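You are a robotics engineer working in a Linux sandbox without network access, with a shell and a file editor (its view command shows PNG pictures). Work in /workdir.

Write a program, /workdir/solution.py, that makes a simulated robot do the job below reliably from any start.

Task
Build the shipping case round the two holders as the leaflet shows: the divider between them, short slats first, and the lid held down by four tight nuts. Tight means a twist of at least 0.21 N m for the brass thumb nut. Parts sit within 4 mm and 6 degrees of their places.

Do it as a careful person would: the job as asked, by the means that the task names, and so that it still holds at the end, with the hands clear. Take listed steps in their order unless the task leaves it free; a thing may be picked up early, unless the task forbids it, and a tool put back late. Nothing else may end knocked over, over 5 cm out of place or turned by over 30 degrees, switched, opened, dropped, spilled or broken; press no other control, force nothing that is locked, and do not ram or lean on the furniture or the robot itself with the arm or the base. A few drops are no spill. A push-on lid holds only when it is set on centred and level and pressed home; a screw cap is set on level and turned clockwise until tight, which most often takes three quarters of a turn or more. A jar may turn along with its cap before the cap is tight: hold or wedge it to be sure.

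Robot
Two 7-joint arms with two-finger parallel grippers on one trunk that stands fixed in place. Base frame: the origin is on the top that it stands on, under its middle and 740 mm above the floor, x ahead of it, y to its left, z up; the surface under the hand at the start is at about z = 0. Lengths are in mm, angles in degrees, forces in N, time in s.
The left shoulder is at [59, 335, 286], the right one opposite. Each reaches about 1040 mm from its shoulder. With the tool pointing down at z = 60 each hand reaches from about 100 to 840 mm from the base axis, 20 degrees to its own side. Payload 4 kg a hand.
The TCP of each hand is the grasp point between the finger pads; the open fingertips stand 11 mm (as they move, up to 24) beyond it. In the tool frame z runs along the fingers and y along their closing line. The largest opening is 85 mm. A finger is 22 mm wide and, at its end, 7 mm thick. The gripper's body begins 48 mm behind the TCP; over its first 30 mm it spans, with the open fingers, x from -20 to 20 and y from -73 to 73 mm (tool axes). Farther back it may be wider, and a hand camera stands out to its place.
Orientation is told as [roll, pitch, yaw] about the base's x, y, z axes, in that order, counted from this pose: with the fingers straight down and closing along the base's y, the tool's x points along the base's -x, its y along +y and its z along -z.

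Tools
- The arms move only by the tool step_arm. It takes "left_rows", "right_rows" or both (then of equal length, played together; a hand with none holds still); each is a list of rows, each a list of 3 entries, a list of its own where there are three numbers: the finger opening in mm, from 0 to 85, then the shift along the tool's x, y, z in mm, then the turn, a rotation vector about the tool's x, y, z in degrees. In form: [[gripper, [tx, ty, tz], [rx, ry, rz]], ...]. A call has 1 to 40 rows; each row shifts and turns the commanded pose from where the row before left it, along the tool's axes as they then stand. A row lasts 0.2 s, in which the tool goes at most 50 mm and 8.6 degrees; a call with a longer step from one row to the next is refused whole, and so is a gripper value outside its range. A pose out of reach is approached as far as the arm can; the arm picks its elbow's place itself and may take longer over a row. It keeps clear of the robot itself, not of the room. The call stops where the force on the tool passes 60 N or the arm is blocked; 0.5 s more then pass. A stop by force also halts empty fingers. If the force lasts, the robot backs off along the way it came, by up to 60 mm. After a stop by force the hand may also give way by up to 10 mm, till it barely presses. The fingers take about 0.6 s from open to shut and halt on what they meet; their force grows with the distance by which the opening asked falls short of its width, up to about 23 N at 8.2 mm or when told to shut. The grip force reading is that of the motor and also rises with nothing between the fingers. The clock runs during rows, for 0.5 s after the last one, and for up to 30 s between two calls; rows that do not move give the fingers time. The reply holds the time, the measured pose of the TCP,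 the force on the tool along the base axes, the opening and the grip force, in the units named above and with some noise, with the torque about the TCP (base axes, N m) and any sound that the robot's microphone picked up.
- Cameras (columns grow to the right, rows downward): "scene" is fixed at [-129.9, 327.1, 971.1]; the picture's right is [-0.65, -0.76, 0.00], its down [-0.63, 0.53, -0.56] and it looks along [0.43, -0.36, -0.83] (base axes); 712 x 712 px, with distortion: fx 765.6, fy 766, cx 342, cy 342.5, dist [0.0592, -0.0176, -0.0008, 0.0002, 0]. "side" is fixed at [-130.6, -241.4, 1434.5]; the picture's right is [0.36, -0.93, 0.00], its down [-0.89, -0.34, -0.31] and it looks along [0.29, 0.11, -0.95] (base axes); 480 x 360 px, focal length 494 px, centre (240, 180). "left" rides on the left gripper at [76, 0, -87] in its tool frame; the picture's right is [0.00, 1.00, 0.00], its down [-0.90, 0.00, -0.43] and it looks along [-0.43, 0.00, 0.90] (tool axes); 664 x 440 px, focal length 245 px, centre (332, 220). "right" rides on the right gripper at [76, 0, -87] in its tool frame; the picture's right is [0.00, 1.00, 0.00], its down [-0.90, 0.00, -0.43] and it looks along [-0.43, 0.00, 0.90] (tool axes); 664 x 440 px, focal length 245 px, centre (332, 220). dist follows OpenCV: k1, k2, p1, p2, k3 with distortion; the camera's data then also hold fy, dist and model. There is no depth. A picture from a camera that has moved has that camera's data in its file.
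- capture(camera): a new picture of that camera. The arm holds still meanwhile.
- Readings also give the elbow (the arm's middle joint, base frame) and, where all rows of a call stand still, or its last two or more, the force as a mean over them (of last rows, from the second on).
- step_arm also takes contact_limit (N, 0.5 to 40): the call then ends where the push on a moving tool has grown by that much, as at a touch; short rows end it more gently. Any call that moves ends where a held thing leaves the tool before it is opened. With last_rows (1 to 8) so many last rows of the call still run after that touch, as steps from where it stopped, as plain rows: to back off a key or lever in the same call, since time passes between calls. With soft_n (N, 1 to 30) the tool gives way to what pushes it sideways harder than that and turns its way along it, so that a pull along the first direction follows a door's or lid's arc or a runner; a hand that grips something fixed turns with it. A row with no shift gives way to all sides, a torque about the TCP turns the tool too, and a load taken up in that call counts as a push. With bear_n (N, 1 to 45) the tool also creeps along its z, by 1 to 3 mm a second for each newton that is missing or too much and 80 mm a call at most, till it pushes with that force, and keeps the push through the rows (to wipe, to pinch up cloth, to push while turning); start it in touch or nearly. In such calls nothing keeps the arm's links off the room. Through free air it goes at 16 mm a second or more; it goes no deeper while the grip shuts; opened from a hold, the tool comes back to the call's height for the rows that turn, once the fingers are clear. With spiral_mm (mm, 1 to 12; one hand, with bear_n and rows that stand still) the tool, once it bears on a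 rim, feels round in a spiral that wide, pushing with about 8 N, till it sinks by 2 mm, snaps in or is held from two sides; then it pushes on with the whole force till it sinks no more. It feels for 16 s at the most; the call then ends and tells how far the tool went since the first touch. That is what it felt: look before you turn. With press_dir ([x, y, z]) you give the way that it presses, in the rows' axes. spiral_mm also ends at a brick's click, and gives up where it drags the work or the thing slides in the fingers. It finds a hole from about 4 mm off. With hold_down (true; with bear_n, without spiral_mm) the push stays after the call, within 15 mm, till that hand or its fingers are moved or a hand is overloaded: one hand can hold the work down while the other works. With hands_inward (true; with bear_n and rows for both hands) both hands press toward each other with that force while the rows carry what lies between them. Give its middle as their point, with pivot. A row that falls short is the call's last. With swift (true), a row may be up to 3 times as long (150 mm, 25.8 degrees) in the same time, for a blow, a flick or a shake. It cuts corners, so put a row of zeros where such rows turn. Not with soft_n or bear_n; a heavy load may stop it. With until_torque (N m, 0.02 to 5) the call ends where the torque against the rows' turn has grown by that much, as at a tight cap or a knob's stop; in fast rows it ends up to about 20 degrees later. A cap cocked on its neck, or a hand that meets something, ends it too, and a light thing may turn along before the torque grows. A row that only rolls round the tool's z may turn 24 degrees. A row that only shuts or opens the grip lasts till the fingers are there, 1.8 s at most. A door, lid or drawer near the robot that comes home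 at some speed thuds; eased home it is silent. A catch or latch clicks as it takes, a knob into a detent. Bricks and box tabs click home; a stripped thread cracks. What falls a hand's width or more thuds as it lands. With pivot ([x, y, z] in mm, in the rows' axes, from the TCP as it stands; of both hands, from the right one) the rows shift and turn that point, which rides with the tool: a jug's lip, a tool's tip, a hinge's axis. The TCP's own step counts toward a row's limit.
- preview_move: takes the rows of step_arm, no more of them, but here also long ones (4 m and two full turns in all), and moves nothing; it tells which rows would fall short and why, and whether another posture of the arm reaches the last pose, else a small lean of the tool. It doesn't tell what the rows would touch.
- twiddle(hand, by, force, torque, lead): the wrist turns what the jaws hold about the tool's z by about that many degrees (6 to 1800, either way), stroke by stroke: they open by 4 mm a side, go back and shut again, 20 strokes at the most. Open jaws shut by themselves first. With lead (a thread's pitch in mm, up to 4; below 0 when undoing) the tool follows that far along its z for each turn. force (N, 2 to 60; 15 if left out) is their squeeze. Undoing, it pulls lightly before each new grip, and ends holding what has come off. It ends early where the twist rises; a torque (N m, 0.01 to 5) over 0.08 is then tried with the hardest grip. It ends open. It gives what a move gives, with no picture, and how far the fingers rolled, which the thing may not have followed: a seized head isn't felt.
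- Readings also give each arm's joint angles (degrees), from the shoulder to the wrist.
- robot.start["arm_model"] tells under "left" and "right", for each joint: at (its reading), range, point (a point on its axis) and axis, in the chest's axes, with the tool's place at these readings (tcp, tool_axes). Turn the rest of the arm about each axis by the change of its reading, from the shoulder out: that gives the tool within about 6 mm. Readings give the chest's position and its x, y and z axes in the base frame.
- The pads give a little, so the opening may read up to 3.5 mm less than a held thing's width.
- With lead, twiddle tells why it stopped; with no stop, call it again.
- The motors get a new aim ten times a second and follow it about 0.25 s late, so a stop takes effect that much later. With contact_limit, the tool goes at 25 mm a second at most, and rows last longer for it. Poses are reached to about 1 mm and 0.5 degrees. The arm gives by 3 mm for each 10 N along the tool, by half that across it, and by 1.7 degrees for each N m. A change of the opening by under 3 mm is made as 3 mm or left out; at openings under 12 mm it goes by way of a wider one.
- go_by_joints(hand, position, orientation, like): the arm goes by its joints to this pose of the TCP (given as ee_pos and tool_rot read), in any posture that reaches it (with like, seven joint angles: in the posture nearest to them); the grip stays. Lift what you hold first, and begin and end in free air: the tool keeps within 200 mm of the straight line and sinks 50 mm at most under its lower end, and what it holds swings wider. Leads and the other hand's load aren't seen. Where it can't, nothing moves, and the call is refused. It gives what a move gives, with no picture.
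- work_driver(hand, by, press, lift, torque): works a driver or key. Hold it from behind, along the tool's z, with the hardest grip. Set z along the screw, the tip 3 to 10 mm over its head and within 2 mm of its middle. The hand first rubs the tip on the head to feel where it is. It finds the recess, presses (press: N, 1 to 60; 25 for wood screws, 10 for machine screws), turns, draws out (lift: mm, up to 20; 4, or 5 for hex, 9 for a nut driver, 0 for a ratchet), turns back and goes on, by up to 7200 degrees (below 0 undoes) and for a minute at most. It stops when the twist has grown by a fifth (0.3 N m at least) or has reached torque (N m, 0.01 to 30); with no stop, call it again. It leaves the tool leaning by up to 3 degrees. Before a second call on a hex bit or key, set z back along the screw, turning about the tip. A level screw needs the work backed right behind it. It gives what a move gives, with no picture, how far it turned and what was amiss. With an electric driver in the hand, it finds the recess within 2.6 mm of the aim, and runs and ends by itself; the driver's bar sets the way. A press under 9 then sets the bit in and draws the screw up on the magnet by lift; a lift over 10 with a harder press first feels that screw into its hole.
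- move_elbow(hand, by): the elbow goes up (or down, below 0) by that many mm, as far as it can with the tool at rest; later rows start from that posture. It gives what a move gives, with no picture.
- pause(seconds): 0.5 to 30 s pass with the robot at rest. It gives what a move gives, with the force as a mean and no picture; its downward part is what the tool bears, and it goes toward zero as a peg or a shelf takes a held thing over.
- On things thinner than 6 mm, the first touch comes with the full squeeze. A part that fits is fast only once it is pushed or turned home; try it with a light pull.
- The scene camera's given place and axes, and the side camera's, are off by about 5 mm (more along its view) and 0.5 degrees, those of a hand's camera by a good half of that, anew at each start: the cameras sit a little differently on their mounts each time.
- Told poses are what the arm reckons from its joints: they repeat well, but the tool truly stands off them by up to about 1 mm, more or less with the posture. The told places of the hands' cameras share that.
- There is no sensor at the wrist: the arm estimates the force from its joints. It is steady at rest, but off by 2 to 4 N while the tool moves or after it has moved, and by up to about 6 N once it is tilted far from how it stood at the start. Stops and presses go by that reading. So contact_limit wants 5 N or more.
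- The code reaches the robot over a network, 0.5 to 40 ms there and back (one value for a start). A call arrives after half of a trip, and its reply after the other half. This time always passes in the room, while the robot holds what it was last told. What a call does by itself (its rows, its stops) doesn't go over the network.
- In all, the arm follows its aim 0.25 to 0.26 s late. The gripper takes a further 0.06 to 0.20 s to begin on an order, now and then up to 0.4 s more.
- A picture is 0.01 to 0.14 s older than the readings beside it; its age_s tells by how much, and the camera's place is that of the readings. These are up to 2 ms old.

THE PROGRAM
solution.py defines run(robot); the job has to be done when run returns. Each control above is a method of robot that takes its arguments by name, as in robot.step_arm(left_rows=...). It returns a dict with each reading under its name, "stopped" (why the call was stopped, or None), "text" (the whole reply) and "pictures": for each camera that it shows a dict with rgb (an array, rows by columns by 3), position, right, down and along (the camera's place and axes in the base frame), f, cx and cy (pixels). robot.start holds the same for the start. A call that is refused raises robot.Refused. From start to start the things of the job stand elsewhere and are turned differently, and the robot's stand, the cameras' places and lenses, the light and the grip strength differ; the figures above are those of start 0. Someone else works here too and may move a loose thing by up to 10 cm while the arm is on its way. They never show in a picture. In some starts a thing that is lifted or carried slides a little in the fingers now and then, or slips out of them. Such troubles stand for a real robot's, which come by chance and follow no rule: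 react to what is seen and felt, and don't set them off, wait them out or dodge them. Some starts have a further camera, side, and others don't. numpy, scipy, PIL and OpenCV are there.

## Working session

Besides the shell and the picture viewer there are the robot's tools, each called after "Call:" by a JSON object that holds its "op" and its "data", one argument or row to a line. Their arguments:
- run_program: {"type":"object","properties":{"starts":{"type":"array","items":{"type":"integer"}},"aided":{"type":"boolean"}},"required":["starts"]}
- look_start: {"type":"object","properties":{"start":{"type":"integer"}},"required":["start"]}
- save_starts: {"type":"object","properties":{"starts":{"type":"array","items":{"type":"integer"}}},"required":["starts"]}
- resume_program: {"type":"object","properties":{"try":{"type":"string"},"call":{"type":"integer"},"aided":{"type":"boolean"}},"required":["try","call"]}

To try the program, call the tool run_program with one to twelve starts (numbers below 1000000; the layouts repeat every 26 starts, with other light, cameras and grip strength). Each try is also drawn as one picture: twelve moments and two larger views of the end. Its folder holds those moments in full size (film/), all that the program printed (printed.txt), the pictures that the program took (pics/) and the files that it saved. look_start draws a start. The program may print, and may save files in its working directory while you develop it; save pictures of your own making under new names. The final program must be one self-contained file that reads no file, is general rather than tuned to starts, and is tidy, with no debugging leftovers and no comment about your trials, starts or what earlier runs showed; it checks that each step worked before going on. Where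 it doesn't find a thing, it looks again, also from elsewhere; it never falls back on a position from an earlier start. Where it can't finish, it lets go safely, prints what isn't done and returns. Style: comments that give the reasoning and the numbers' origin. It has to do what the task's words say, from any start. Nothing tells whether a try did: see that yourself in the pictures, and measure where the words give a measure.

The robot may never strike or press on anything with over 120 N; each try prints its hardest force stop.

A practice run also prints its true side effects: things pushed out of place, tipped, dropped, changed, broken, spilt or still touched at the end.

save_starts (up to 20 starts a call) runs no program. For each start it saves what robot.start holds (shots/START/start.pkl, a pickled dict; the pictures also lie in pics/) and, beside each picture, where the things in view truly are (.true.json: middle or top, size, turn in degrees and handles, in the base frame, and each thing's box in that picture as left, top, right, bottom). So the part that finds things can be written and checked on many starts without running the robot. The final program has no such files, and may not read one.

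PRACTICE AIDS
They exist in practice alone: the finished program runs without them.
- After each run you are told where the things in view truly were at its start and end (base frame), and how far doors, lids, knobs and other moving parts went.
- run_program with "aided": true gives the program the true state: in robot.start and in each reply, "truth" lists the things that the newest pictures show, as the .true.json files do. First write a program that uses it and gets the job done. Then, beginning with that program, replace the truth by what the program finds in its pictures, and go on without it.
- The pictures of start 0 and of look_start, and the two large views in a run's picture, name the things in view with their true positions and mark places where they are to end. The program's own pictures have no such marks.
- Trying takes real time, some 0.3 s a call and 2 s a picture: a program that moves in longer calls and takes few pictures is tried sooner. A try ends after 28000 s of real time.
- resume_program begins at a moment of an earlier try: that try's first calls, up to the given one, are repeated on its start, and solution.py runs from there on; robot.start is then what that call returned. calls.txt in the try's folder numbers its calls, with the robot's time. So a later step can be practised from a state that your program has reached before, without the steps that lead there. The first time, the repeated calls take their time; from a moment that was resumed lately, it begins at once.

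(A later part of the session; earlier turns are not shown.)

```bash
cd /workdir && cat dev/p1_geometry.py
```

```text
"""Builds the shipping case: divider, two holders, twelve slats, lid and four thumb nuts.

All seeing is done with the hand cameras. Their mounts are calibrated first; after that every
part is found by laying its known edges over the pictures, on the table before it is gripped
and again in the fingers before it is set down. Lengths are in mm, angles in degrees; a pose
is a 4 x 4 matrix.
"""
import collections
import copy
import functools
import itertools

import cv2
import numpy as np
from scipy import ndimage
from scipy.spatial.transform import Rotation

# Sizes of the parts, triangulated from close pictures. The case's frame lies on the table
# under the middle of its floor, with x along the short side and y along the long one.
ROD_X, ROD_Y, ROD_TOP, ROD_RADIUS = 62.0, 103.0, 199.0, 4.0
PLATE_X, PLATE_Y = 77.0, 118.0          # half sizes of the floor and of the lid
FLOOR_TOP, RAIL_TOP, BLOCK_TOP = 12.0, 34.0, 36.0
SLAT_WIDTH, SLAT_HEIGHT, HOLE_RADIUS = 18.0, 27.0, 5.1
LID_THICKNESS, HANDLE_TOP = 8.0, 34.0
LID_SEAT = FLOOR_TOP + 6 * SLAT_HEIGHT
NUT_RADIUS, NUT_HEIGHT, THREAD_PITCH = 13.0, 15.0, 1.25
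NUT_SEAT = LID_SEAT + LID_THICKNESS
THREAD_TOP = 190.0                      # a nut slides over the rod's plain tip down to here
HOLDER_Y = 47.0                         # middles of the blocks that the holders go over
HOLDER_HEIGHT, HOLDER_TAPER = 158.0, 3.8
DIVIDER_HEIGHT, STAND_BOTTOM = 140.0, 6.0
RODS = [np.array([sx * ROD_X, sy * ROD_Y]) for sy in (-1, 1) for sx in (1, -1)]

X, Y, Z = np.eye(3)
GRAZING = 0.06                          # the sine of the flattest angle at which a face still shows


# ---------------------------------------------------------------- poses and solids

def pose(x=0.0, y=0.0, z=0.0, roll=0.0, pitch=0.0, yaw=0.0):
    out = np.eye(4)
    out[:3, :3] = Rotation.from_euler("xyz", [roll, pitch, yaw], degrees=True).as_matrix()
    out[:3, 3] = x, y, z
    return out


def twist(step):
    """The pose of a shift and a rotation vector."""
    out = pose(*step[:3])
    out[:3, :3] = Rotation.from_rotvec(step[3:], degrees=True).as_matrix()
    return out


def untwist(frame):
    return np.r_[frame[:3, 3], Rotation.from_matrix(frame[:3, :3]).as_rotvec(degrees=True)]


def angles(frame):
    """Roll, pitch and yaw of a pose."""
    return Rotation.from_matrix(frame[:3, :3]).as_euler("xyz", degrees=True)


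def shifted(frame, shift):
    """The pose moved along the base's axes."""
    return pose(*shift) @ frame


def inverse(frame):
    return np.linalg.inv(frame)


def carry(frame, points):
    return np.asarray(points, float) @ frame[:3, :3].T + frame[:3, 3]


def unit(vectors):
    vectors = np.asarray(vectors, float)
    return vectors / (np.linalg.norm(vectors, axis=-1, keepdims=True) + 1e-12)


def apart(a, b):
    """Level distance between two poses."""
    return float(np.linalg.norm(a[:2, 3] - b[:2, 3]))


def differ(a, b):
    """Whether two poses are more than 4 mm or 4 degrees apart."""
    return np.abs(untwist(inverse(a) @ b)).max() > 4


def box(xs, ys, zs, frame=np.eye(4)):
    """A solid: six planes (n, d), with n.p + d < 0 inside."""
    planes = [np.r_[sign * axis, -sign * bound]
              for axis, span in zip((X, Y, Z), (xs, ys, zs))
              for sign, bound in ((-1, min(span)), (1, max(span)))]
    return np.array(planes) @ inverse(frame)


def moved(solids, frame):
    return np.reshape(solids, (-1, 6, 4)) @ inverse(frame)


def clearance(points, solids):
    """How far the points stay outside the solids (never more than the true distance)."""
    if len(solids) == 0:
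        return np.inf
    depth = solids[:, :, :3] @ np.reshape(points, (-1, 3)).T + solids[:, :, 3:]
    return float(depth.max(axis=1).min())


def hidden(points, eye, solids, margin=1.0):
    """For each point: does the sight line from the eye pass through a solid before it?"""
    if len(solids) == 0:
        return np.zeros(len(points), bool)
    at_eye = (solids[:, :, :3] @ eye + solids[:, :, 3] - margin)[:, :, None]
    slope = solids[:, :, :3] @ (points - eye).T
    cut = -at_eye / np.where(np.abs(slope) < 1e-9, 1e-9, slope)
    enter = np.where(slope < 0, cut, 0.0).max(axis=1)
    leave = np.where(slope >= 0, cut, np.inf).min(axis=1)
    before = 1.0 - 4.0 / np.linalg.norm(points - eye, axis=1)
    return (enter < np.minimum(leave, before)).any(axis=0)


# ---------------------------------------------------------------- the gripper's shape

def finger_joint(opening):
    """(y, z) in the tool frame of the pin that carries a finger. It swings on a 57.5 mm link,
    which gives the stated 11 to 24 mm by which the tips stand beyond the TCP."""
    y = 7.5 + opening / 2
    return y, -77.5 + np.sqrt(57.5 ** 2 - (y - 13.2) ** 2)


def tip_reach(opening):
    return finger_joint(opening)[1] + 44.5


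def gripper_pieces(opening):
    """The gripper as boxes (x span, y span, z span, frame) in the tool frame."""
    y, z = finger_joint(opening)
    crank = np.radians(33.3) - np.arcsin((y - 13.2) / 57.5)
    elbow = (30.6 + 31.7 * np.cos(crank), -83.5 + 31.7 * np.sin(crank))
    links = [((13.2, -77.5), (y, z), 19.5, 6.0), (elbow, (y + 18, z - 6.5), 13.5, 6.0),
             ((y + 18, z - 6.5), (y, z), 11.0, 6.0), ((y + 3, z), (y - 2, z + 26), 11.0, 5.0)]
    pieces = []
    for side in (pose(), pose(yaw=180)):
        pieces.append(((-11, 11), (opening / 2, opening / 2 + 7), (z + 5, z + 44.5), side))
        for (y0, z0), (y1, z1), half_x, half in links:
            along = pose(0, y0, z0, roll=np.degrees(np.arctan2(y0 - y1, z1 - z0)))
            length = np.hypot(y1 - y0, z1 - z0)
            pieces.append(((-half_x, half_x), (-half, half), (-half, length + 2), side @ along))
    pieces.append(((-38, 38), (-38, 38), (-150, -64), pose()))      # the palm
    return pieces


CAMERA_AND_WRIST = [((58, 96), (-22, 22), (-115, -78), pose()), ((-48, 85), (-48, 48), (-350, -135), pose())]


@functools.cache
def hand_solids(opening):
    return np.array([box(*piece) for piece in gripper_pieces(opening) + CAMERA_AND_WRIST])


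@functools.cache
def hand_points(opening):
    """Points all over the hand, for testing how near it comes to things."""
    clouds = []
    for *spans, frame in gripper_pieces(opening) + CAMERA_AND_WRIST:
        ticks = [np.linspace(a, b, int(np.clip(abs(b - a) // 9 + 2, 3, 6))) for a, b in spans]
        clouds.append(carry(frame, list(itertools.product(*ticks))))
    return np.vstack(clouds)


# ---------------------------------------------------------------- the parts' shapes

def edge(a, b, faces, count=None, drop=(0, 0, 0), radius=0.0):
    """Sample points of a straight edge, as rows of: point, direction, the normals of the two
    faces that meet there, the way across the second face, and a radius for the flank of a rod.
    The edge shows where either normal reaches GRAZING toward the eye; so a shortened normal
    asks for a squarer view of its face."""
    a, b = np.array(a, float), np.array(b, float)
    length = np.linalg.norm(b - a)
    count = count or int(np.clip(length // 6, 2, 30))
    inset = min(0.3, 3.0 / length)
    return [np.r_[a + (b - a) * t, unit(b - a), faces[0], faces[1], drop, radius]
            for t in np.linspace(inset, 1 - inset, count)]


def ring(x, y, z, radius, count=16, normal=Z, rim=False):
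    """The edge of a hole in a level face; or a disc's rim, which also shows from the disc's side."""
    turns = np.linspace(0, 2 * np.pi, count, endpoint=False)
    return [np.r_[x + radius * c, y + radius * s, z, -s, c, 0, normal, (c, s, 0) if rim else normal, 0, 0, 0, 0]
            for c, s in zip(np.cos(turns), np.sin(turns))]


def placed(rows, frame):
    return [np.r_[carry(frame, row[:3]), np.ravel(row[3:15].reshape(4, 3) @ frame[:3, :3].T), row[15]] for row in rows]


def top_face(xs, ys, z, height, ends=None):
    """The four upper edges of a block."""
    down = (0, 0, -height)
    rows = []
    for x, out in zip(sorted(xs), (-X, X)):
        rows += edge((x, ys[0], z), (x, ys[1], z), (Z, out), ends, down)
    for y, out in zip(sorted(ys), (-Y, Y)):
        rows += edge((xs[0], y, z), (xs[1], y, z), (Z, out), None, down)
    return rows


class Shape:
    """A kind of part. Its origin is the middle of its underside and the fingers close along its y.

    groups: sets of edges, each of which has to show; least: the share of them that the pictures have
    to bear out; solids: the room it fills; inner: points on its material; feet: the points that have
    to find their seat; width: the least that the fingers span; rest: the origin's height on the table;
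    period: the turn after which it looks the same.

    For a part that has fallen, spines: one of each kind of its long edges; holds: frames at which
    the fingers can close along y, each with the width there; flip: how it can be turned over
    and still be the same."""

    def __init__(self, name, groups, least=0.0, solids=(), inner=(), feet=(), width=0.0, rest=0.0, period=180,
                 spines=(), holds=(), flip=np.eye(4)):
        self.name, self.least, self.width, self.rest, self.period = name, least, width, rest, period
        self.edges = np.array([np.r_[row, k] for k, rows in enumerate(groups) for row in rows])
        self.solids, self.inner, self.feet = np.array(solids), np.array(inner, float), np.array(feet, float)
        self.spines, self.holds, self.flip = np.array(spines, float), holds, flip


def slat_shape(name, span):
    """The holes lie at x = +-span, 15 mm from the ends. A face's outline counts where the face is
    seen at 14 degrees or more, its holes from 42 degrees on."""
    x, y, z = span + 15, SLAT_WIDTH / 2, SLAT_HEIGHT / 2
    flanks, ends, holes = [], {-1: [], 1: []}, {-1: [], 1: []}
    for roll, side in itertools.product((0, 90, 180, 270), (-1, 1)):
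        face, (half, out) = pose(z=z, roll=roll), (z, y) if roll % 180 else (y, z)
        flanks += placed(edge((-x, side * half, out), (x, side * half, out), (Z / 4, side * Y / 20),
                              None, -2 * out * Z), face)
        ends[side] += placed(edge((side * x, -half, out), (side * x, half, out), (Z / 4, side * X / 20),
                                  4, -2 * out * Z), face)
        if roll % 180 == 0:
            holes[side] += placed(ring(side * span, 0, out, HOLE_RADIUS, 12, Z / 11), face)
    holds = [(pose(along, 0, z, roll=roll), width) for along in np.linspace(-span, span, int(span // 10) + 1)
             for roll, width in ((0, SLAT_WIDTH), (90, SLAT_HEIGHT))]
    return Shape(name, [flanks, *ends.values(), *holes.values()], 0.7, [box((-x, x), (-y, y), (0, 2 * z))],
                 [(along, 0, z) for along in np.linspace(12 - span, span - 12, 9)], [(span, 0, 0), (-span, 0, 0)],
                 SLAT_WIDTH, spines=[((-x, y, 0), (x, y, 0))], holds=holds, flip=pose(z=2 * z, roll=180))


def lid_shape():
    """The long side and the handle run along x."""
    xs, ys, top = (-PLATE_Y, PLATE_Y), (-PLATE_X, PLATE_X), LID_THICKNESS
    groups = [top_face(xs, ys, top, top), [row for y, x in RODS for row in ring(x, y, top, HOLE_RADIUS, 20)]]
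    solids = [box(xs, ys, (0, top)), box((-50, 50), (-9, 9), (top, HANDLE_TOP))]
    return Shape("lid", groups, 0.65, solids, [(x, y, top) for x in (-85, 85) for y in (-66, 0, 66)],
                 [(x, y, 0) for y, x in RODS], 18.0, spines=[[(x, y, top) for x in xs] for y in ys],
                 holds=[(pose(x, 0, HANDLE_TOP - 12), 18.0) for x in (-38, 38)])


def case_shape():
    floor, rods = top_face((-PLATE_X, PLATE_X), (-PLATE_Y, PLATE_Y), FLOOR_TOP, FLOOR_TOP), []
    solids = [box((-PLATE_X, PLATE_X), (-PLATE_Y, PLATE_Y), (0, FLOOR_TOP))]
    for y in (-12.0, -5.8, 5.8, 12.0):      # the rails beside the divider's slot
        floor += edge((-40, y, RAIL_TOP), (40, y, RAIL_TOP), (Z, Z), 8)
    for x, y in RODS:
        for side in (-1, 1):            # the tips are sampled densely: under the lid nothing else shows
            rods += edge((x, y, 30), (x, y, NUT_SEAT), (Z, Z), 28, radius=side * ROD_RADIUS)
            rods += edge((x, y, NUT_SEAT + 3), (x, y, ROD_TOP), (Z, Z), 6, radius=side * ROD_RADIUS)
        rods += ring(x, y, ROD_TOP, ROD_RADIUS - 1, 12)
        solids.append(box((x - 4, x + 4), (y - 4, y + 4), (0, ROD_TOP)))
    return Shape("case", [floor, rods], 0.4, solids, [(x, y, FLOOR_TOP) for x in (-55, 55) for y in (-70, 0, 70)])


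def holder_shape():
    """An open tube of four 7 mm boards with notched ends; it widens upward. The wide boards face y."""
    def on_wide(x, z, depth=0.0):
        return x, 29.9 + 0.065 * z - depth, z

    def on_narrow(y, z, depth=0.0):
        return 33.4 + 0.0886 * z - depth, y, z

    wide_top = [(-47.7, 157.7), (-41.5, 157.7), (-26.9, 144.6), (26.9, 144.6), (41.5, 157.7), (47.7, 157.7)]
    narrow_top = [(-28.4, 156.5), (-17.3, 146.5), (17.3, 146.5), (28.4, 156.5)]
    wide_foot = [(-29, 0), (-16.3, 13.2), (16.3, 13.2), (29, 0)]
    narrow_foot = [(-19, 4), (-9.5, 14), (9.5, 14), (19, 4)]
    groups, solids, inner = [], [], []
    for turn in (pose(), pose(yaw=180)):
        wide, narrow, end = carry(turn, unit([(0, 1, -0.065), (1, 0, -0.089), (-1, 0, -0.081)]))
        lines = [([on_board(*point, depth) for point in top], (Z, Z if depth else out)) for depth in (0, 6.8)
                 for on_board, top, out in ((on_wide, wide_top, wide), (on_narrow, narrow_top, narrow))]
        lines += [([on_wide(-35, 0), on_wide(*wide_top[0])], (wide, end)),
                  ([on_wide(35, 0), on_wide(*wide_top[-1])], (wide, narrow)),
                  ([on_wide(*point) for point in wide_foot], (wide, wide)),
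                  ([on_narrow(*point) for point in narrow_foot], (narrow, narrow))]
        groups.append([row for line, faces in lines for a, b in itertools.pairwise(carry(turn, line))
                       for row in edge(a, b, faces, int(min(np.linalg.norm(b - a) // 5 + 1, 12)))])
        inner += list(carry(turn, [on_wide(x, 144.6, 3.4) for x in (-20, 20)] + [on_narrow(y, 146.5, 3.4) for y in (-10, 10)]))
        for low, high, half in ((0, 75, 38), (75, 145, 44)):
            solids.append(box((-half, half), (-7, 0), (low, high), turn @ pose(y=29.9, roll=-HOLDER_TAPER)))
            solids.append(box((-7, 0), (6 - half, half - 6), (low, high), turn @ pose(x=33.4, pitch=5)))
        solids += [box((34 * x, 48 * x), (25, 40), (144, HOLDER_HEIGHT), turn) for x in (-1, 1)]
    # It can be taken round the outside where it is narrow enough, clear of the hand holes at half height.
    holds = [(pose(z=z), 2 * on_wide(0, z)[1]) for z in (25, 40, 55, 120)]
    holds += [(pose(z=z, yaw=90), 2 * on_narrow(0, z)[0]) for z in (25, 40, 55)]
    return Shape("holder", groups, 0.55, solids, inner, [(x, y, 0) for x in (-27, 27) for y in (-22, 22)], 7.5, holds=holds,
                 spines=[(on_wide(-35, 0), on_wide(*wide_top[0])), (on_wide(35, 0), on_wide(*wide_top[-1]))])


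def divider_shape():
    top = DIVIDER_HEIGHT
    edges = top_face((-50, 50), (-3, 3), top, top, ends=2)
    for sx, sy in itertools.product((-1, 1), repeat=2):
        edges += edge((50 * sx, 3 * sy, 30), (50 * sx, 3 * sy, top), (sx * X, sy * Y), 10)
    return Shape("divider", [edges], 0.6, [box((-50, 50), (-3, 3), (0, top))],
                 [(x, 0, z) for x in (-42, 0, 42) for z in (60, 100, top)],
                 [(-40, 0, 0), (40, 0, 0)], 6.0, rest=STAND_BOTTOM, spines=[((50, 3, 0), (50, 3, top))],
                 holds=[(pose(x, 0, z), 6.0) for x in (-38, 0, 38) for z in (12, 70, top - 12)],
                 flip=pose(z=top, roll=180))


def nut_shapes():
    """A knurled disc on a collar of 18 by 5 mm, in each of NUT_LIES with the edges that then show well."""
    def lying(lie, groups, least, face, period, width=2 * NUT_RADIUS, holds=()):
        return Shape("nut", [placed(rows, lie) for rows in groups], least, [box((-12, 12), (-12, 12), (0, NUT_HEIGHT), lie)],
                     carry(lie, [row[:3] for row in ring(0, 0, face, 8.5, 6)]), [(0, 0, 0)], width, period=period, holds=holds)

    rims = (ring(0, 0, NUT_HEIGHT, 13.3, 24, rim=True) + ring(0, 0, 5, 13.3, 24, -Z, True) + ring(0, 0, 0, 9, 12, -Z, True)
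            + ring(0, 0, NUT_HEIGHT, 4.1, 12) + ring(0, 0, 0, 5.1, 12, -Z))
    for side in (-1, 1):
        rims += edge((0, 0, 5), (0, 0, NUT_HEIGHT), (Z, Z), 3, radius=side * 13.3)
    across_or_along = [(pose(z=NUT_RADIUS), 2 * NUT_RADIUS), (pose(-2.5, 0, NUT_RADIUS, yaw=90), NUT_HEIGHT)]
    return [lying(NUT_LIES[0], [ring(0, 0, NUT_HEIGHT, NUT_RADIUS, 32), ring(0, 0, NUT_HEIGHT, 4.1, 16)], 0.6, NUT_HEIGHT, 0),
            lying(NUT_LIES[1], [rims], 0.4, 10, 360, NUT_HEIGHT, across_or_along),
            lying(NUT_LIES[2], [ring(0, 0, 5, 13.3, 32, -Z) + ring(0, 0, 0, 5.1, 16, -Z)], 0.6, 5, 0)]


def leaflet_shape():
    """An A3 sheet on a board that faces -x: its sides and its foot, and the printed frame 10 mm inside."""
    edges = [row for y, z in ((210, 0), (200, 10)) for a, b in itertools.pairwise([(-y, 290), (-y, z), (y, z), (y, 290)])
             for row in edge((0, *a), (0, *b), (-X, -X))]
    return Shape("leaflet", [edges], solids=[box((-1, 5), (-214, 214), (-5, 310))])


# The ways a nut can rest, each a quarter turn from the last: upright, on its side and upside down
NUT_LIES = [pose(), pose(-10, 0, NUT_RADIUS, pitch=90), pose(z=NUT_HEIGHT, pitch=180)]
NUT_SHAPES = nut_shapes()
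NUT, SHORT, LONG = NUT_SHAPES[0], slat_shape("short slat", ROD_X), slat_shape("long slat", ROD_Y)
LID, CASE, HOLDER, DIVIDER, LEAFLET = lid_shape(), case_shape(), holder_shape(), divider_shape(), leaflet_shape()


class Part:
    """A shape at a pose. support is the share of its edges that the pictures bore out; it is astray
    if it doesn't stand on the table as it was laid out."""

    def __init__(self, shape, frame, support=1.0, astray=False):
        self.shape, self.pose, self.support, self.astray = shape, frame, support, astray

    def solids(self):
        return moved(self.shape.solids, self.pose)

    def resting(self):
        """Its pose set flat on the table, if that is how it stands, so that a fit's small errors
        don't add up from look to look."""
        x, y, _ = carry(self.pose, self.shape.edges[:, :3].mean(axis=0) * Z)
        return self.pose if self.astray else pose(x, y, self.shape.rest, yaw=angles(self.pose)[2])


def joined(*solids):
    return np.concatenate([np.zeros((0, 6, 4))] + [np.reshape(some, (-1, 6, 4)) for some in solids])


def solids_of(parts):
    return joined(*(part.solids() for part in parts))
```

```bash
cd /workdir && cat dev/p2_vision.py
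```

```text
# ---------------------------------------------------------------- seeing

def sample(image, pixels):
    """The image at fractional pixel places."""
    flat = np.reshape(pixels, (-1, pixels.shape[-2], 2)).astype(np.float32)
    out = np.concatenate([cv2.remap(image, flat[first:first + 30000], None, cv2.INTER_LINEAR,       # remap's limit
                                    borderMode=cv2.BORDER_REPLICATE) for first in range(0, len(flat), 30000)])
    return out.reshape(pixels.shape[:-1] + image.shape[2:])


def edge_field(image, blur):
    """Edges as double-angle vectors of length 0 to 1. Summed along a line's normal they
    reward an edge that runs with the line and punish one that crosses it."""
    gx, gy = (cv2.Sobel(image, cv2.CV_32F, *order, scale=1 / 8) for order in ((1, 0), (0, 1)))
    xx, yy, xy = (gx * gx).sum(2), (gy * gy).sum(2), (gx * gy).sum(2)
    field = np.dstack([xx - yy, 2 * xy]) / (xx + yy + 9.0 ** 2)[..., None]    # grain stays under 9 a pixel
    return cv2.GaussianBlur(field, (0, 0), blur)


def camera_pose(picture):
    frame = pose(*picture["position"])
    frame[:3, :3] = Rotation.from_matrix(np.array([picture[key] for key in ("right", "down", "along")]).T).as_matrix()
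    return frame


class View:
    """A hand camera's picture. holder is the camera's told pose on the tool, mount the correction
    to that, and load the solids of what the fingers hold, in the tool frame."""

    def __init__(self, picture, holder, mount, opening, load=()):
        self.image = cv2.GaussianBlur(np.asarray(picture["rgb"], np.float32), (0, 0), 0.5)
        self.focal = picture["f"]
        self.centre = np.array([picture["cx"], picture["cy"]]) - 0.5
        self.told = camera_pose(picture)
        self.camera, self.tool = self.told @ twist(mount), self.told @ inverse(holder)
        self.opening, self.load = opening, load
        # Wood and brass are redder than the green mat, whose own tint depends on the camera.
        red, green = self.image[..., 0], self.image[..., 1]
        warmth = (red - green) / (red + green + 20)
        self.warmth = warmth - np.percentile(warmth[:240][green[:240] > 40], 12)

    @property
    def eye(self):
        return self.camera[:3, 3]

    def from_tool(self, tool):
        """The same camera with the tool at another pose."""
        view = copy.copy(self)
        view.camera, view.tool = tool @ inverse(self.tool) @ self.camera, tool
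        return view

    def in_hand(self):
        """The view counted from the tool, for looking at what rides in the fingers."""
        view = self.from_tool(pose())
        view.load = ()
        return view

    def depth(self, points):
        return (points - self.eye) @ self.camera[:3, 2]

    def project(self, points):
        local = (points - self.eye) @ self.camera[:3, :3]
        return local[..., :2] / np.maximum(local[..., 2:], 1.0) * self.focal + self.centre

    def within(self, pixels, border=4):
        height, width = self.image.shape[:2]
        return ((pixels >= border) & (pixels < (width - border, height - border))).all(axis=-1)

    def sees(self, points, solids=()):
        fingers = hand_solids(round(self.opening))[:-len(CAMERA_AND_WRIST)]
        blocks = joined(moved(joined(fingers, self.load), self.tool), solids)
        return self.within(self.project(points)) & (self.depth(points) > 20) & ~hidden(points, self.eye, blocks)

    def free(self):
        """1 where the picture isn't covered by the gripper, 0 there and along its border."""
        free = np.pad(np.ones(np.subtract(self.image.shape[:2], 2), np.float32), 1)
        for *spans, frame in gripper_pieces(self.opening):
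            corners = carry(frame, list(itertools.product(*spans)))
            corners[:, 2] = np.maximum(corners[:, 2], -85)      # the rest is behind the camera
            hull = cv2.convexHull(self.project(carry(self.tool, corners)).astype(np.int32))
            cv2.fillConvexPoly(free, hull, 0)
        return cv2.erode(free, np.ones((9, 9), np.uint8))

    def field(self):
        return edge_field(self.image, 1.0) * self.free[..., None]

    def plane(self, xs, ys, z):
        """Pixels of a level grid of points."""
        grid = np.stack(np.broadcast_arrays(xs[None, :], ys[:, None], z), axis=-1)
        return self.project(grid)


def trace(view, edges, frame):
    """Where a part's edge samples lie, in space and in the picture, and their normals there."""
    points, along = carry(frame, edges[:, :3]), edges[:, 3:6] @ frame[:3, :3].T
    points = points + edges[:, 15:16] * unit(np.cross(along, view.eye - points))
    pixels = view.project(points)
    normals = unit(view.project(points + 0.1 * along) - pixels)[:, ::-1] * (1, -1)
    return points, pixels, normals


def usable_edges(view, edges, frame, solids):
    """The samples that this view shows, without those whose side face is seen so nearly
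    edge-on that its two edges blur into one."""
    points, pixels, normals = trace(view, edges, frame)
    sight = unit(view.eye - points) @ frame[:3, :3]
    first, second = (edges[:, 6:9] * sight).sum(1), (edges[:, 9:12] * sight).sum(1)
    flank = np.abs(((view.project(points + edges[:, 12:15] @ frame[:3, :3].T) - pixels) * normals).sum(1))
    blurred = (second > 0) & (flank > 0.4) & (flank < 3.0)
    facing = (np.maximum(first, second) > GRAZING) | (edges[:, 15] != 0)
    return edges[facing & ~blurred & view.sees(points, solids)]


def find_steps(view, pixels, normals, reach):
    """Along each normal, the offset of the best colour step within reach, and its steepness."""
    ticks = np.arange(-reach - 2.5, reach + 2.51, 0.25)
    line = pixels[:, None] + normals[:, None] * ticks[:, None]
    along = (normals[:, ::-1] * (1, -1))[:, None]
    profile = sum(sample(view.image, line + k * along) for k in (-0.8, 0, 0.8)) / 3

    def steepness(values):
        return 4 * np.linalg.norm(ndimage.gaussian_filter1d(values, 1.5, axis=1, order=1), axis=2)

    slope = steepness(profile)
    peaks = (slope == ndimage.maximum_filter1d(slope, 5, axis=1)) & (np.abs(ticks) <= reach + 0.5)
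    merit = np.sqrt(slope) * peaks / (1 + 0.5 * (ticks / reach) ** 2)
    best, rows = merit.argmax(1), np.arange(len(pixels))
    # The lens blurs light, not grey levels: only with the gamma undone is the step's middle where
    # the edge is. A side that is too bright for the camera spreads, by 0.15 pixels for each clipped colour.
    slope_of_light = steepness((profile / 255) ** 2.2) * (np.abs(ticks - ticks[best, None]) <= 1.75)
    weight = np.maximum(slope_of_light - 0.6 * slope_of_light.max(1, keepdims=True), 0) + 1e-12
    clipped = (profile > 250).sum(2)
    spread = 0.15 * (clipped[rows, best + 8] - clipped[rows, best - 8])
    return (weight * ticks).sum(1) / weight.sum(1) + spread, slope[rows, best] * (merit[rows, best] > 0)


LYING = (10, 10, 1.0, 0.3, 0.3, 6)      # how far a fit may move a part that rests on something level
FAR = (7, 4, 2.5, 1.5, 1.5)             # the pixels searched in each round of a fit that starts some mm off


def fit(shape, guess, views, freedom=LYING, solids=(), reaches=(4, 2.5, 1.5, 1.5)):
    """Moves the shape from the guess until its edges lie on the pictures' edges."""
    step, stiffness = np.zeros(6), np.diag(1 / np.array(freedom, float) ** 2)
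    edges = [usable_edges(view, shape.edges, guess, solids) for view in views]
    pairs = [(view, rows) for view, rows in zip(views, edges) if len(rows)]
    if sum(map(len, edges)) < 12:
        return Part(shape, guess, 0.0)
    for reach in reaches:
        frame, slopes, offsets, strengths, slack = guess @ twist(step), [], [], [], []
        for view, rows in pairs:
            points, pixels, normals = trace(view, rows, frame)
            offset, strength = find_steps(view, pixels, normals, reach)
            outward = (normals * (pixels - view.centre)).sum(1, keepdims=True)
            by_shift = np.hstack([normals * view.focal, -outward]) @ view.camera[:3, :3].T
            by_shift /= view.depth(points)[:, None]
            by_turn = np.radians(np.cross(points - frame[:3, 3], by_shift))
            slopes.append(np.hstack([by_shift @ guess[:3, :3], by_turn @ guess[:3, :3]]))
            offsets.append(offset)
            strengths.append(strength)
            slack.append(0.55 + 0.2 * view.focal / view.depth(points))      # the shapes are good to 0.2 mm
        slopes, offsets, found = np.vstack(slopes), np.hstack(offsets), np.hstack(strengths) > 5
        change = np.zeros(6)
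        for scale in (reach, reach / 2, reach / 4, reach / 4):
            weight = found / (1 + ((offsets - slopes @ change) / scale) ** 2) ** 2 / 0.7 ** 2
            change = np.linalg.solve(slopes.T * weight @ slopes + stiffness,
                                     slopes.T * weight @ offsets - stiffness @ step)
        step = step + change
    agrees, groups = found & (np.abs(offsets - slopes @ change) < np.hstack(slack)), np.vstack(edges)[:, 16]
    shown = [k for k in set(groups) if np.sum(groups == k) > np.sum(shape.edges[:, 16] == k) / 3]
    support = min([agrees.mean()] + [agrees[groups == k].mean() + 0.3 for k in shown])
    return Part(shape, guess @ twist(step), float(support))


def woodenness(part, views, solids=()):
    """The share of the part's inner points that don't show the mat's colour."""
    points, votes = carry(part.pose, part.shape.inner), []
    for view in views:
        pixels = view.project(points)
        bright = sample(view.image, pixels)[:, 0] > 225         # where the red is clipped, the colour is lost
        votes += list(((sample(view.warmth, pixels) > 0.045) | bright)[view.sees(points, solids)])
    return float(np.mean(votes)) if votes else 0.0


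def level_template(shape, yaw):
    """The shape's level upper edges, turned: their places, their heights in steps of 4 mm below the
    topmost one, and their normals as double-angle vectors."""
    rows = shape.edges[(np.abs(shape.edges[:, 5]) < 0.8) & (shape.edges[:, [8, 11]].max(axis=1) > 0.01)]
    turn = pose(z=shape.rest, yaw=yaw)
    points, along = carry(turn, rows[:, :3]), rows[:, 3:6] @ turn[:3, :3].T
    double = 2 * np.arctan2(along[:, 0], -along[:, 1])
    top = points[:, 2].max()
    heights = np.round(top - 4 * np.round((top - points[:, 2]) / 4 - 1e-6), 1)
    return points[:, :2], heights, np.c_[np.cos(double), np.sin(double)].astype(np.float32)


def candidates(shape, views, region, count):
    """Rough poses of a shape that rests on the table in region = (x0, x1, y0, y1). The pictures
    are laid onto the planes of its edges, where only edges at that height agree between them."""
    cell = 2.0 if shape.period else 1.0
    places, heights, _ = level_template(shape, 0)
    extent = np.linalg.norm(places, axis=1).max()
    pad = int(extent / cell) + 2
    xs, ys = (np.arange(a - pad * cell, b + pad * cell, cell) for a, b in (region[:2], region[2:]))
    fields = {z: np.zeros((len(ys), len(xs), 3), np.float32) for z in set(heights)}
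    for view in views:
        for z, total in fields.items():
            pixels = view.plane(xs, ys, z)
            seen = cv2.erode(sample(view.free, pixels), np.ones((5, 5), np.uint8))
            total += np.dstack([edge_field(sample(view.image, pixels), 0.9) * seen[..., None], seen])
    fields = {z: [total[..., k] / np.maximum(total[..., 2], 1) for k in (0, 1)] for z, total in fields.items()}
    best = np.full((len(ys) - 2 * pad, len(xs) - 2 * pad), -1.0, np.float32)
    best_yaw = np.zeros_like(best)
    for yaw in np.arange(0, shape.period or 1, np.degrees(1.8 * cell / extent)):
        score = np.zeros_like(best)
        places, heights, normals = level_template(shape, yaw)
        for (i, j), z, normal in zip(np.round(places / cell).astype(int) + pad, heights, normals):
            for field, weight in zip(fields[z], normal):
                score += weight * field[j:j + best.shape[0], i:i + best.shape[1]]
        score /= len(places)
        best_yaw[score > best] = yaw
        best = np.maximum(best, score)
    rows, columns = np.nonzero((best == ndimage.maximum_filter(best, 7)) & (best > 0.1))
    order = np.argsort(-best[rows, columns])[:count]
    return [Part(shape, pose(xs[columns[k] + pad], ys[rows[k] + pad], shape.rest, yaw=best_yaw[rows[k], columns[k]]))
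            for k in order]


def nut_candidates(views, region, solids, level=0.0):
    """Rough poses of nuts that may lie any way. On its side a nut has few plain edges, but brass has far
    less blue in it than the mat or the lid, so it is looked for as a spot of that colour."""
    xs, ys = (np.arange(a - 24, b + 25, 2.0) for a, b in (region[:2], region[2:]))
    layers = []
    for view in views:
        pixels = view.plane(xs, ys, level + 10)
        red, _, blue = np.moveaxis(sample(view.image, pixels), 2, 0)
        layers.append(np.ma.array((red - blue) / (red + blue + 20), mask=sample(view.free, pixels) < 1))
    brass, radius = np.ma.median(np.ma.stack(layers), axis=0).filled(0), 2 * np.hypot(*np.mgrid[-11:12, -11:12])
    score = (cv2.filter2D(brass, -1, (radius < 9) / np.sum(radius < 9))
             - ndimage.percentile_filter(brass, 70, footprint=(radius > 18) & (radius < 23)))[12:-12, 12:-12]
    least = 0.2 if level else 0.12      # the ends of the lid's handle are yellowish too
    spots = sorted((-score[j, i], xs[i + 12], ys[j + 12])
                   for j, i in np.argwhere((score == ndimage.maximum_filter(score, 11)) & (score > least)))
    spots = [(x, y) for _, x, y in spots if clearance([x, y, level + 10], solids) > 5][:5]
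    return [Part(shape, pose(x, y, level, yaw=yaw))
            for x, y in spots for shape in NUT_SHAPES for yaw in range(0, shape.period or 1, 30)]


def clearest(fits, views, count, solids, gap):
    """Up to count of the fits that are well borne out and whose inner points keep that gap from the solids."""
    parts = []
    for part in sorted(fits, key=lambda part: -part.support):
        inner = carry(part.pose, part.shape.inner)
        if (part.support >= part.shape.least and woodenness(part, views, solids) > 0.75
                and clearance(inner, solids_of(parts)) > 5 and clearance(inner, solids) > gap):
            parts.append(part)
    return parts[:count]


def detect(guesses, views, count, solids):
    """Up to count of the guessed parts, as they truly rest. Heights come out right to 1.5 mm, so
    a fit that sinks or rises farther counts for less."""
    fits = [fit(guess.shape, guess.pose, views, solids=solids, reaches=(4, 4, 2.5, 1.5, 1.5)) for guess in guesses]
    for part, guess in zip(fits, guesses):
        part.support -= max(abs(part.pose[2, 3] - guess.pose[2, 3]) - 1.5, 0) / 10
        part.astray = guess.pose[2, 3] > guess.shape.rest
    return clearest(fits, views, count, solids, 1)


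def edge_strength(view, points, along):
    """How plainly the picture shows edges that run through the points in those directions."""
    pixels = view.project(points)
    x, y = np.moveaxis(unit(view.project(points + along) - pixels), -1, 0)
    return (sample(view.field, pixels) * np.stack([y * y - x * x, -2 * x * y], axis=-1)).sum(-1)


def stray_lines(view, parts):
    """The picture's straight lines that are no edges of the gripper or of these parts, as pairs of pixels."""
    free = view.free.copy()
    for part in parts:
        places, along = part.shape.edges[:, :3], part.shape.edges[:, 3:6]
        strokes = carry(part.pose, np.stack([places - 5 * along, places + 5 * along], axis=1))
        cv2.polylines(free, np.round(view.project(strokes[view.depth(strokes[:, 0]) > 50])).astype(np.int32), False, 0, 2)
    ends = cv2.createLineSegmentDetector().detect(view.image[..., 0].astype(np.uint8))[0].reshape(-1, 2, 2)
    clear = sample(free, np.linspace(ends[:, 0], ends[:, 1], 10, axis=1)).mean(axis=1) > 0.3
    return ends[clear & (np.linalg.norm(ends[:, 0] - ends[:, 1], axis=1) > 22) & sample(view.free, ends).all(axis=1)]


def stray_edges(views, parts, solids):
    """The plainest straight edges over the table that belong to none of the parts and solids, as pairs
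    of end points. Each line in one picture is cut with the planes of the lines in the others."""
    fans, found = [], []
    for view in views:
        ends = stray_lines(view, parts)
        rays = np.dstack([(ends - view.centre) / view.focal, np.ones((len(ends), 2))]) @ view.camera[:3, :3].T
        fans.append((view.eye, unit(rays), unit(np.cross(rays[:, 0], rays[:, 1]))))
    for (eye, rays, planes), (other_eye, other_rays, other_planes) in itertools.permutations(fans, 2):
        a, b = np.nonzero(np.abs(planes @ other_planes.T) < 0.97)       # planes that cross at 14 degrees or more
        depth = (other_planes[b] @ (other_eye - eye))[:, None, None] / (rays[a] @ other_planes[b, :, None] + 1e-9)
        ends = eye + depth * rays[a]
        toward = unit(ends.mean(axis=1) - other_eye)[:, :, None]
        overlap = (other_rays[b] @ toward).min(axis=(1, 2)) > other_rays.prod(axis=1).sum(axis=1)[b]
        length = np.linalg.norm(ends[:, 0] - ends[:, 1], axis=1)
        over_table = ((ends > (60, -720, 3)) & (ends < (680, 720, 260))).all(axis=(1, 2))
        found.append(ends[overlap & over_table & (length > 45) & (length < 245)])
    ends = np.vstack(found)
    points = ends[:, :1] + np.linspace(0.05, 0.95, 8)[:, None] * (ends[:, 1:] - ends[:, :1])
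    clear = np.all([(points @ solid[:, :3].T + solid[:, 3]).max(axis=2) > 3 for solid in solids], axis=0).mean(axis=1) > 0.5
    ends, points = ends[clear], points[clear]
    along = unit(ends[:, 1:] - ends[:, :1])
    score = sum(np.maximum(edge_strength(view, points, along).mean(axis=1), 0) ** 2 for view in views)
    score, chosen = score * np.linalg.norm(ends[:, 0] - ends[:, 1], axis=1) ** 0.25, []
    for _ in range(min(len(ends), 90)):     # a line's other pieces count for less once it has been chosen
        best = ends[score.argmax()]
        in_line = np.linalg.norm(np.cross(ends - best[0], unit(best[1] - best[0])), axis=2).max(axis=1) < 4
        same = np.minimum(np.abs(ends - best).max(axis=(1, 2)), np.abs(ends - best[::-1]).max(axis=(1, 2))) < 15
        score[in_line] *= np.where(same[in_line], 0, 0.8)
        chosen.append(best)
    return chosen


def line_frame(start, end):
    """A frame at start whose x points to end."""
    frame = pose(*start)
    frame[:3, :3] = Rotation.align_vectors([end - start], [X])[0].as_matrix()
    return frame


def detect_astray(shape, views, strays, count, solids, leniency):
    """Up to count parts of this shape in any pose: one of its long edges is laid along a stray
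    edge, end to end, and it is turned about that in steps that move it by 8 mm."""
    rows = shape.edges[::max(1, len(shape.edges) // 90)]
    girth = np.abs(carry(inverse(line_frame(*shape.spines[0])), rows[:, :3])[:, 1:]).max()
    rolls = np.array([pose(roll=roll) for roll in np.arange(0, 360, np.degrees(8 / girth))])
    guesses, fits = [], []
    for ends, spine in itertools.product(strays, shape.spines):
        frames = np.vstack([line_frame(*seen) @ rolls @ inverse(line_frame(*own))
                            for seen in (ends, ends[::-1]) for own in (spine, spine[::-1])])
        points, along, first, second = (rows[:, k:k + 3] @ frames[:, :3, :3].transpose(0, 2, 1) for k in (0, 3, 6, 9))
        points += frames[:, None, :3, 3]
        total, shown = 0, 1
        for view in views:
            sight = unit(view.eye - points)
            facing = np.maximum((first * sight).sum(2), (second * sight).sum(2)) > GRAZING
            total, shown = total + (edge_strength(view, points, along) * facing).sum(1), shown + facing.sum(1)
        score = total / shown * (points[..., 2].min(axis=1) > -5)
        guesses += [(score[k], frames[k]) for k in np.argsort(-score)[:2]]
    for _, frame in sorted(guesses, key=lambda guess: -guess[0]):
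        inner = carry(frame, shape.inner)
        new = all(np.linalg.norm(carry(part.pose, shape.inner).mean(0) - inner.mean(0)) > 5 for part in fits)
        if new and clearance(inner, solids) > -2.5 and len(fits) < 12 + 6 * count:
            for reaches in ((5, 4, 2.5, 1.5), (4, 2.5, 1.5, 1.5)):
                part = fit(shape, frame, views, (8,) * 6, solids, reaches)
                frame = part.pose
            fits.append(Part(shape, frame @ shape.flip if frame[2, 2] < 0 else frame, part.support + leniency, True))
    return clearest(fits, views, count, solids, -2)       # it may lean on something


def holes_in(view, z):
    """Middles of the dark round holes in the faces that lie z above the table."""
    xs, ys = np.arange(60.0, 560), np.arange(-700.0, 700)
    pixels = view.plane(xs, ys, z)
    sharp = np.linalg.norm(np.gradient(pixels, axis=1), axis=2) > 0.45      # a hole spans 4 pixels or more
    red = sample(view.image[..., 0], pixels)
    radius = np.hypot(*np.mgrid[-8:9, -8:9])
    core = cv2.filter2D(red, -1, (radius < 3.3) / np.sum(radius < 3.3))
    collar = cv2.erode(cv2.GaussianBlur(red, (0, 0), 0.8), ((radius > 6.6) & (radius < 7.6)).astype(np.uint8))
    contrast = (collar - core) / (collar + 20) * (sharp & view.within(pixels, 12))
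    hole = Shape("hole", [ring(0, 0, 0, HOLE_RADIUS, 24)])
    fits = [fit(hole, pose(xs[i], ys[j], z), [view], (5, 5, 0.01, 0.01, 0.01, 0.01), reaches=(2, 1.5))
            for j, i in zip(*np.nonzero((contrast == ndimage.maximum_filter(contrast, 11)) & (contrast > 0.25)))]
    return [part.pose[:3, 3] for part in fits if part.support > 0.85]


def calibrate(views):
    """The correction of a hand camera's told pose that makes the slats' and the lid's holes
    stand still from view to view. Also gives how many sightings agree with it."""
    sightings = [(k, place) for k, view in enumerate(views) for place in holes_in(view, SLAT_HEIGHT)]
    holes, used = [], set()
    for _, place in sightings:          # no two holes are nearer than 30 mm to each other
        near = [n for n, (_, other) in enumerate(sightings) if n not in used and np.linalg.norm(other - place) < 17]
        if len({sightings[n][0] for n in near}) == len(near) >= 3:
            used.update(near)
            holes.append([sightings[n] for n in near])
    if len(holes) < 4:
        return np.zeros(6), 0
    which = np.array([(n, k) for n, seen in enumerate(holes) for k, _ in seen])
    pixels = np.array([views[k].project(place) for seen in holes for k, place in seen])
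    told = np.array([view.told for view in views])
    # The unknowns are the mount's shift and turn and the holes' places, each with a prior.
    prior = np.r_[np.zeros(6), np.ravel([seen[0][1] for seen in holes])]
    spread = np.r_[5, 5, 8, 0.5, 0.5, 0.5, np.full(3 * len(holes), 50.0)]

    def errors(values):
        cameras = inverse(told @ twist(values[:6]))[which[:, 1]]
        local = np.einsum("nij,nj->ni", cameras[:, :3, :3], values[6:].reshape(-1, 3)[which[:, 0]]) + cameras[:, :3, 3]
        return np.r_[np.ravel(local[:, :2] / local[:, 2:] * views[0].focal + views[0].centre - pixels),
                     0.3 * (values - prior) / spread]

    values = prior.copy()
    for scales in ((10, 5, 2, 1), (3, 1.5, 0.8, 0.8)):
        for scale in scales:
            error = errors(values)
            slopes = np.array([(errors(values + 1e-3 * axis) - error) / 1e-3 for axis in np.eye(len(values))]).T
            weight = 1 / (1 + (error / scale) ** 2)
            weight[pixels.size:] = 1
            values -= np.linalg.solve(slopes.T * weight @ slopes, slopes.T * weight @ error)
        # Now it is plain which holes are the lid's. Their known heights fix the mount along its view.
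        prior[8::3] = np.where(values[8::3] > (SLAT_HEIGHT + LID_THICKNESS) / 2, SLAT_HEIGHT, LID_THICKNESS)
        spread[8::3] = 0.2
    return values[:6], int(np.sum(np.abs(errors(values)[:pixels.size]).reshape(-1, 2).max(axis=1) < 0.8))
```

```bash
cd /workdir && cat dev/p3_arm.py
```

```text
# ---------------------------------------------------------------- moving

DOWN = pose(pitch=180)                  # the tool's axes at roll, pitch and yaw zero
UPPER_ARM, FOREARM, WRIST = 421.0, 314.0, 310.0     # from the arm model; the last one ends at the TCP
TRAVEL_Z = ROD_TOP + 18                 # nothing on the table is taller than the rods
TOUCH = 8                               # N; the force reading is off by up to 4 N in motion


def lean_and_yaw(tool):
    """The tool's turn from straight down as a lean about a level axis (x, y) and then a yaw.
    Unlike roll and pitch, this stays well defined when the tool lies level."""
    x, y, z = (tool @ DOWN)[2, :3]
    lean = unit([y, -x, 0]) * np.degrees(np.arccos(np.clip(z, -1, 1)))
    level = tool @ DOWN @ twist(np.r_[0, 0, 0, -lean])
    return np.r_[lean[:2], np.degrees(np.arctan2(level[1, 0], level[0, 0]))]


class Trouble(Exception):
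    """A step didn't go as planned. It may be tried again after a new look."""


class Arm:
    """One hand: where it is, what it holds, and how to move it and look with it."""

    def __init__(self, robot, name):
        self.robot, self.name, self.side = robot, name, 1 if name == "left" else -1
        start = robot.start
        self.shoulder = np.add(start["chest position"], start["arm_model"][name]["point"][1])
        self.read(start)
        self.grip = float(np.clip(self.opening, 0, 85))
        self.holder = inverse(self.tool) @ camera_pose(start["pictures"][name])
        self.mount, self.calibrated = np.zeros(6), False
        self.load = None                # the part in the fingers, with its pose in the tool frame
        self.slipped_at = None          # where a part fell from them that hasn't been found yet
        self.keep_out = joined()        # the solids that stand higher than the rods

    def read(self, reply):
        self.tool = pose(*reply[self.name + "_ee_pos"], *reply[self.name + "_tool_rot"]) @ DOWN
        self.opening, self.joints = reply[self.name + "_grip_width"], reply[self.name + "_joint angles"]
        self.twist = -float(np.dot(reply[self.name + "_moment"], self.tool[:3, 2]))    # against a clockwise turn
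        return reply

    def look(self):
        """A picture is up to 0.14 s older than the camera's told place, so the arm is left to settle first."""
        self.read(self.robot.pause(seconds=0.5))
        picture = self.robot.capture(camera=self.name)["pictures"][self.name]
        return View(picture, self.holder, self.mount, self.opening, self.load.solids() if self.load else ())

    # ---- what the arm can reach

    def middle_yaw(self, tool):
        """The middle of the last joint's range lies 140 degrees round from the arm's own direction."""
        x, y, _ = carry(tool, -WRIST * Z) - self.shoulder
        return np.degrees(np.arctan2(y, x)) + 140 * self.side

    def yaw(self, tool):
        """The tool's yaw, counted within that range, so that no move winds past the joint's stop."""
        middle = self.middle_yaw(tool)
        return middle + (lean_and_yaw(tool)[2] - middle + 180) % 360 - 180

    def polar(self, tool):
        """The wrist's distance and bearing from the shoulder, seen from above; the TCP's height;
        and the tool's lean and yaw."""
        x, y, _ = carry(tool, -WRIST * Z) - self.shoulder
        return np.r_[np.hypot(x, y), np.degrees(np.arctan2(y, x)), tool[2, 3], lean_and_yaw(tool)[:2], self.yaw(tool)]

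    def from_polar(self, distance, bearing, z, roll, pitch, yaw):
        tool = pose(z=z, yaw=yaw) @ twist([0, 0, 0, roll, pitch, 0]) @ DOWN
        wrist = self.shoulder + carry(pose(yaw=bearing), distance * X)
        return shifted(tool, (wrist + WRIST * tool[:3, 2]) * (1, 1, 0))

    def strain(self, tool):
        """How near the pose is to the joints' limits; it is in reach below 1. The elbow's range
        keeps the wrist 243 to 734 mm from the shoulder, and the wrist bends by up to 117 degrees."""
        line = carry(tool, -WRIST * Z) - self.shoulder
        length, out = np.linalg.norm(line), unit(line)
        cosine = np.clip((FOREARM ** 2 + length ** 2 - UPPER_ARM ** 2) / (2 * FOREARM * length), -1, 1)
        forearm = out * cosine - unit(Z - out[2] * out) * np.sqrt(1 - cosine ** 2)
        bend = np.degrees(np.arccos(forearm @ tool[:3, 2]))
        return max(abs(length - 488) / 236, bend / 112, abs(self.yaw(tool) - self.middle_yaw(tool)) / 176)

    def bulk(self):
        """Points on the hand and its load, in the tool frame."""
        points = hand_points(round(self.opening))
        if self.load is None:
            return points
        shape = self.load.shape
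        return np.vstack([points, carry(self.load.pose, np.vstack([shape.feet, shape.edges[::3, :3]]))])

    def aloft(self, tool):
        """The pose raised until fingers and load clear everything on the table."""
        return shifted(tool, max(TRAVEL_Z - carry(tool, self.bulk())[:, 2].min(), 0) * Z)

    # ---- rows

    def between(self, start, end, shares):
        """Poses on the way from start to end, on an arc round the shoulder."""
        a, b = self.polar(start), self.polar(end)
        return [self.from_polar(*(a + share * (b - a))) for share in shares]

    def rows(self, way, step):
        """Rows along the poses, with a half step at each end for a gentle start and stop."""
        rows = []
        for start, end in itertools.pairwise(way):
            eighths = [untwist(inverse(a) @ b) for a, b in itertools.pairwise(self.between(start, end, np.arange(9) / 8))]
            count = int(np.ceil(8 * (np.linalg.norm(np.reshape(eighths, (8, 2, 3)), axis=2) / (step, 8.2)).max()))
            shares = [0, 1] if count < 2 else np.clip((np.arange(count + 2) - 0.5) / count, 0, 1)
            for a, b in itertools.pairwise(self.between(start, end, shares)):
                row = untwist(inverse(a) @ b)
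                rows.append([self.grip, row[:3].tolist(), row[3:].tolist()])
        return rows

    def send(self, rows, **options):
        for first in range(0, len(rows), 40):
            reply = self.read(self.robot.step_arm(**{self.name + "_rows": rows[first:first + 40]}, **options))
            if self.load and self.opening < self.load.shape.width - 4:
                name, self.load, self.slipped_at = self.load.shape.name, None, self.tool[:2, 3]
                raise Trouble(f"the {name} slipped out of the fingers")
            if reply["stopped"]:
                return reply["stopped"]
        return None

    def play(self, rows, **options):
        """Plays the rows; gives the reason if the tool didn't get to their end. Rows are always
        counted from the measured pose, so the joints' lag doesn't add up from move to move."""
        aim = functools.reduce(np.matmul, (twist(np.r_[shift, turn]) for _, shift, turn in rows), self.tool)
        stopped = self.send(rows, **options)
        miss = untwist(inverse(aim) @ self.tool)
        if stopped or (np.linalg.norm(miss[:3]) < 10 and np.linalg.norm(miss[3:]) < 3):
            return stopped
        self.send(self.rows([aim, self.tool], 47))      # only a stop calls the commanded pose back by itself
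        return "out of reach"

    # ---- moves

    def move(self, *targets):
        """Through free air; slowly with a nut, which would roll far if it were thrown."""
        stopped = self.play(self.rows([self.tool, *targets], 20 if self.load and self.load.shape in NUT_SHAPES else 47))
        if stopped:
            raise Trouble(f"the {self.name} hand didn't get where it was sent: {stopped}")

    def feel(self, target, force=TOUCH):
        """Slowly toward the target; True if a touch ended the move."""
        return self.play(self.rows([self.tool, target], 5), contact_limit=force) is not None

        self.grip = float(opening)
        self.play([[self.grip, [0, 0, 0], [0, 0, 0]]])

    def roll(self, turn, lead=0.0, **options):
        """Turns the tool about its own z, following a thread of that lead; True if it was stopped."""
        count = int(abs(turn) // 23.9) + 1
        return self.play([[self.grip, [0, 0, lead * turn / 360 / count], [0, 0, turn / count]]] * count,
                         **options) is not None

    def route(self, start, end):
        """The way between two raised poses. The upper arm stands upright with the wrist some 270 mm
        from the shoulder; a turn made there winds the shoulder up, and swings the load against the
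        arm's column. So wide turns are made farther out, as far as there is room."""
        a, b = self.polar(start), self.polar(end)
        ways = [[start, end]] if np.abs(a - b)[[1, 5]].max() < 30 else []
        for distance, lift in itertools.product((430, 380, 330), (0, 70, 140)):
            ways.append([start, *(self.from_polar(max(p[0], distance), p[1], p[2] + lift, *p[3:]) for p in (a, b)), end])
        bulk = self.bulk()

        def room(tools):
            points = np.vstack([carry(tool, bulk) for tool in tools])
            return (min(clearance(points, self.keep_out), points[:, 2].min() - TRAVEL_Z + 35, 30)
                    - 300 * max(max(map(self.strain, tools)) - 1, 0))

        enough, rooms = room([start, end]) - 3, []
        for way in ways:
            rooms.append(room([tool for leg in itertools.pairwise(way) for tool in self.between(*leg, np.arange(16) / 16)]))
            if rooms[-1] > enough:
                break
        return ways[np.argmax(rooms)]

    def travel(self, target):
        """Up, across and down to the target."""
        if self.wound_up():
            self.unwind()
        way = [self.tool, *self.route(self.aloft(self.tool), self.aloft(target)), target]
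        self.move(*(a for before, a in itertools.pairwise(way[:-1]) if differ(a, before) and differ(a, target)), target)

    def park(self):
        """To its own side, clear of where the other hand works."""
        rest = pose(420, 500 * self.side, 300, yaw=40 * self.side) @ DOWN
        if apart(self.tool, rest) > 30:
            self.travel(rest)

    # ---- the posture

    def last_joint(self, tool):
        """About where the last joint stands at that pose in the usual posture."""
        return 20 - self.side * (self.yaw(tool) - self.middle_yaw(tool))

    def wound_up(self):
        """The arm picks its own elbow, and may come to stand with its shoulder turned half round, or
        with its wrist on the far side of the last joint's stop."""
        first, second, third, *_, last = self.joints
        return second < -15 or max(abs(first), abs(third)) > 145 or abs(last - self.last_joint(self.tool)) > 180

    def unwind(self):
        """Back to the usual posture. With the upper arm upright the first and third joints turn about
        the same line, so there they can be turned back without the hand swinging far."""
        _, bearing, *_, yaw = self.polar(self.tool)
        self.play(self.rows([self.tool, self.aloft(self.tool), self.from_polar(330, bearing, 430, 0, 0, yaw)], 47))
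        target = self.from_polar(350, bearing, 430, 0, 0, bearing + 90 * self.side)
        try:
            self.read(self.robot.move_elbow(hand=self.name, by=100))
            self.read(self.robot.go_by_joints(
                hand=self.name, position=target[:3, 3].tolist(), orientation=angles(target @ DOWN).tolist(),
                like=[float(-bearing * self.side), 5, 0, 80, 0, 95, float(self.last_joint(target))]))
        except self.robot.Refused as refusal:
            print(f"The {self.name} arm keeps its posture: {refusal}")
```

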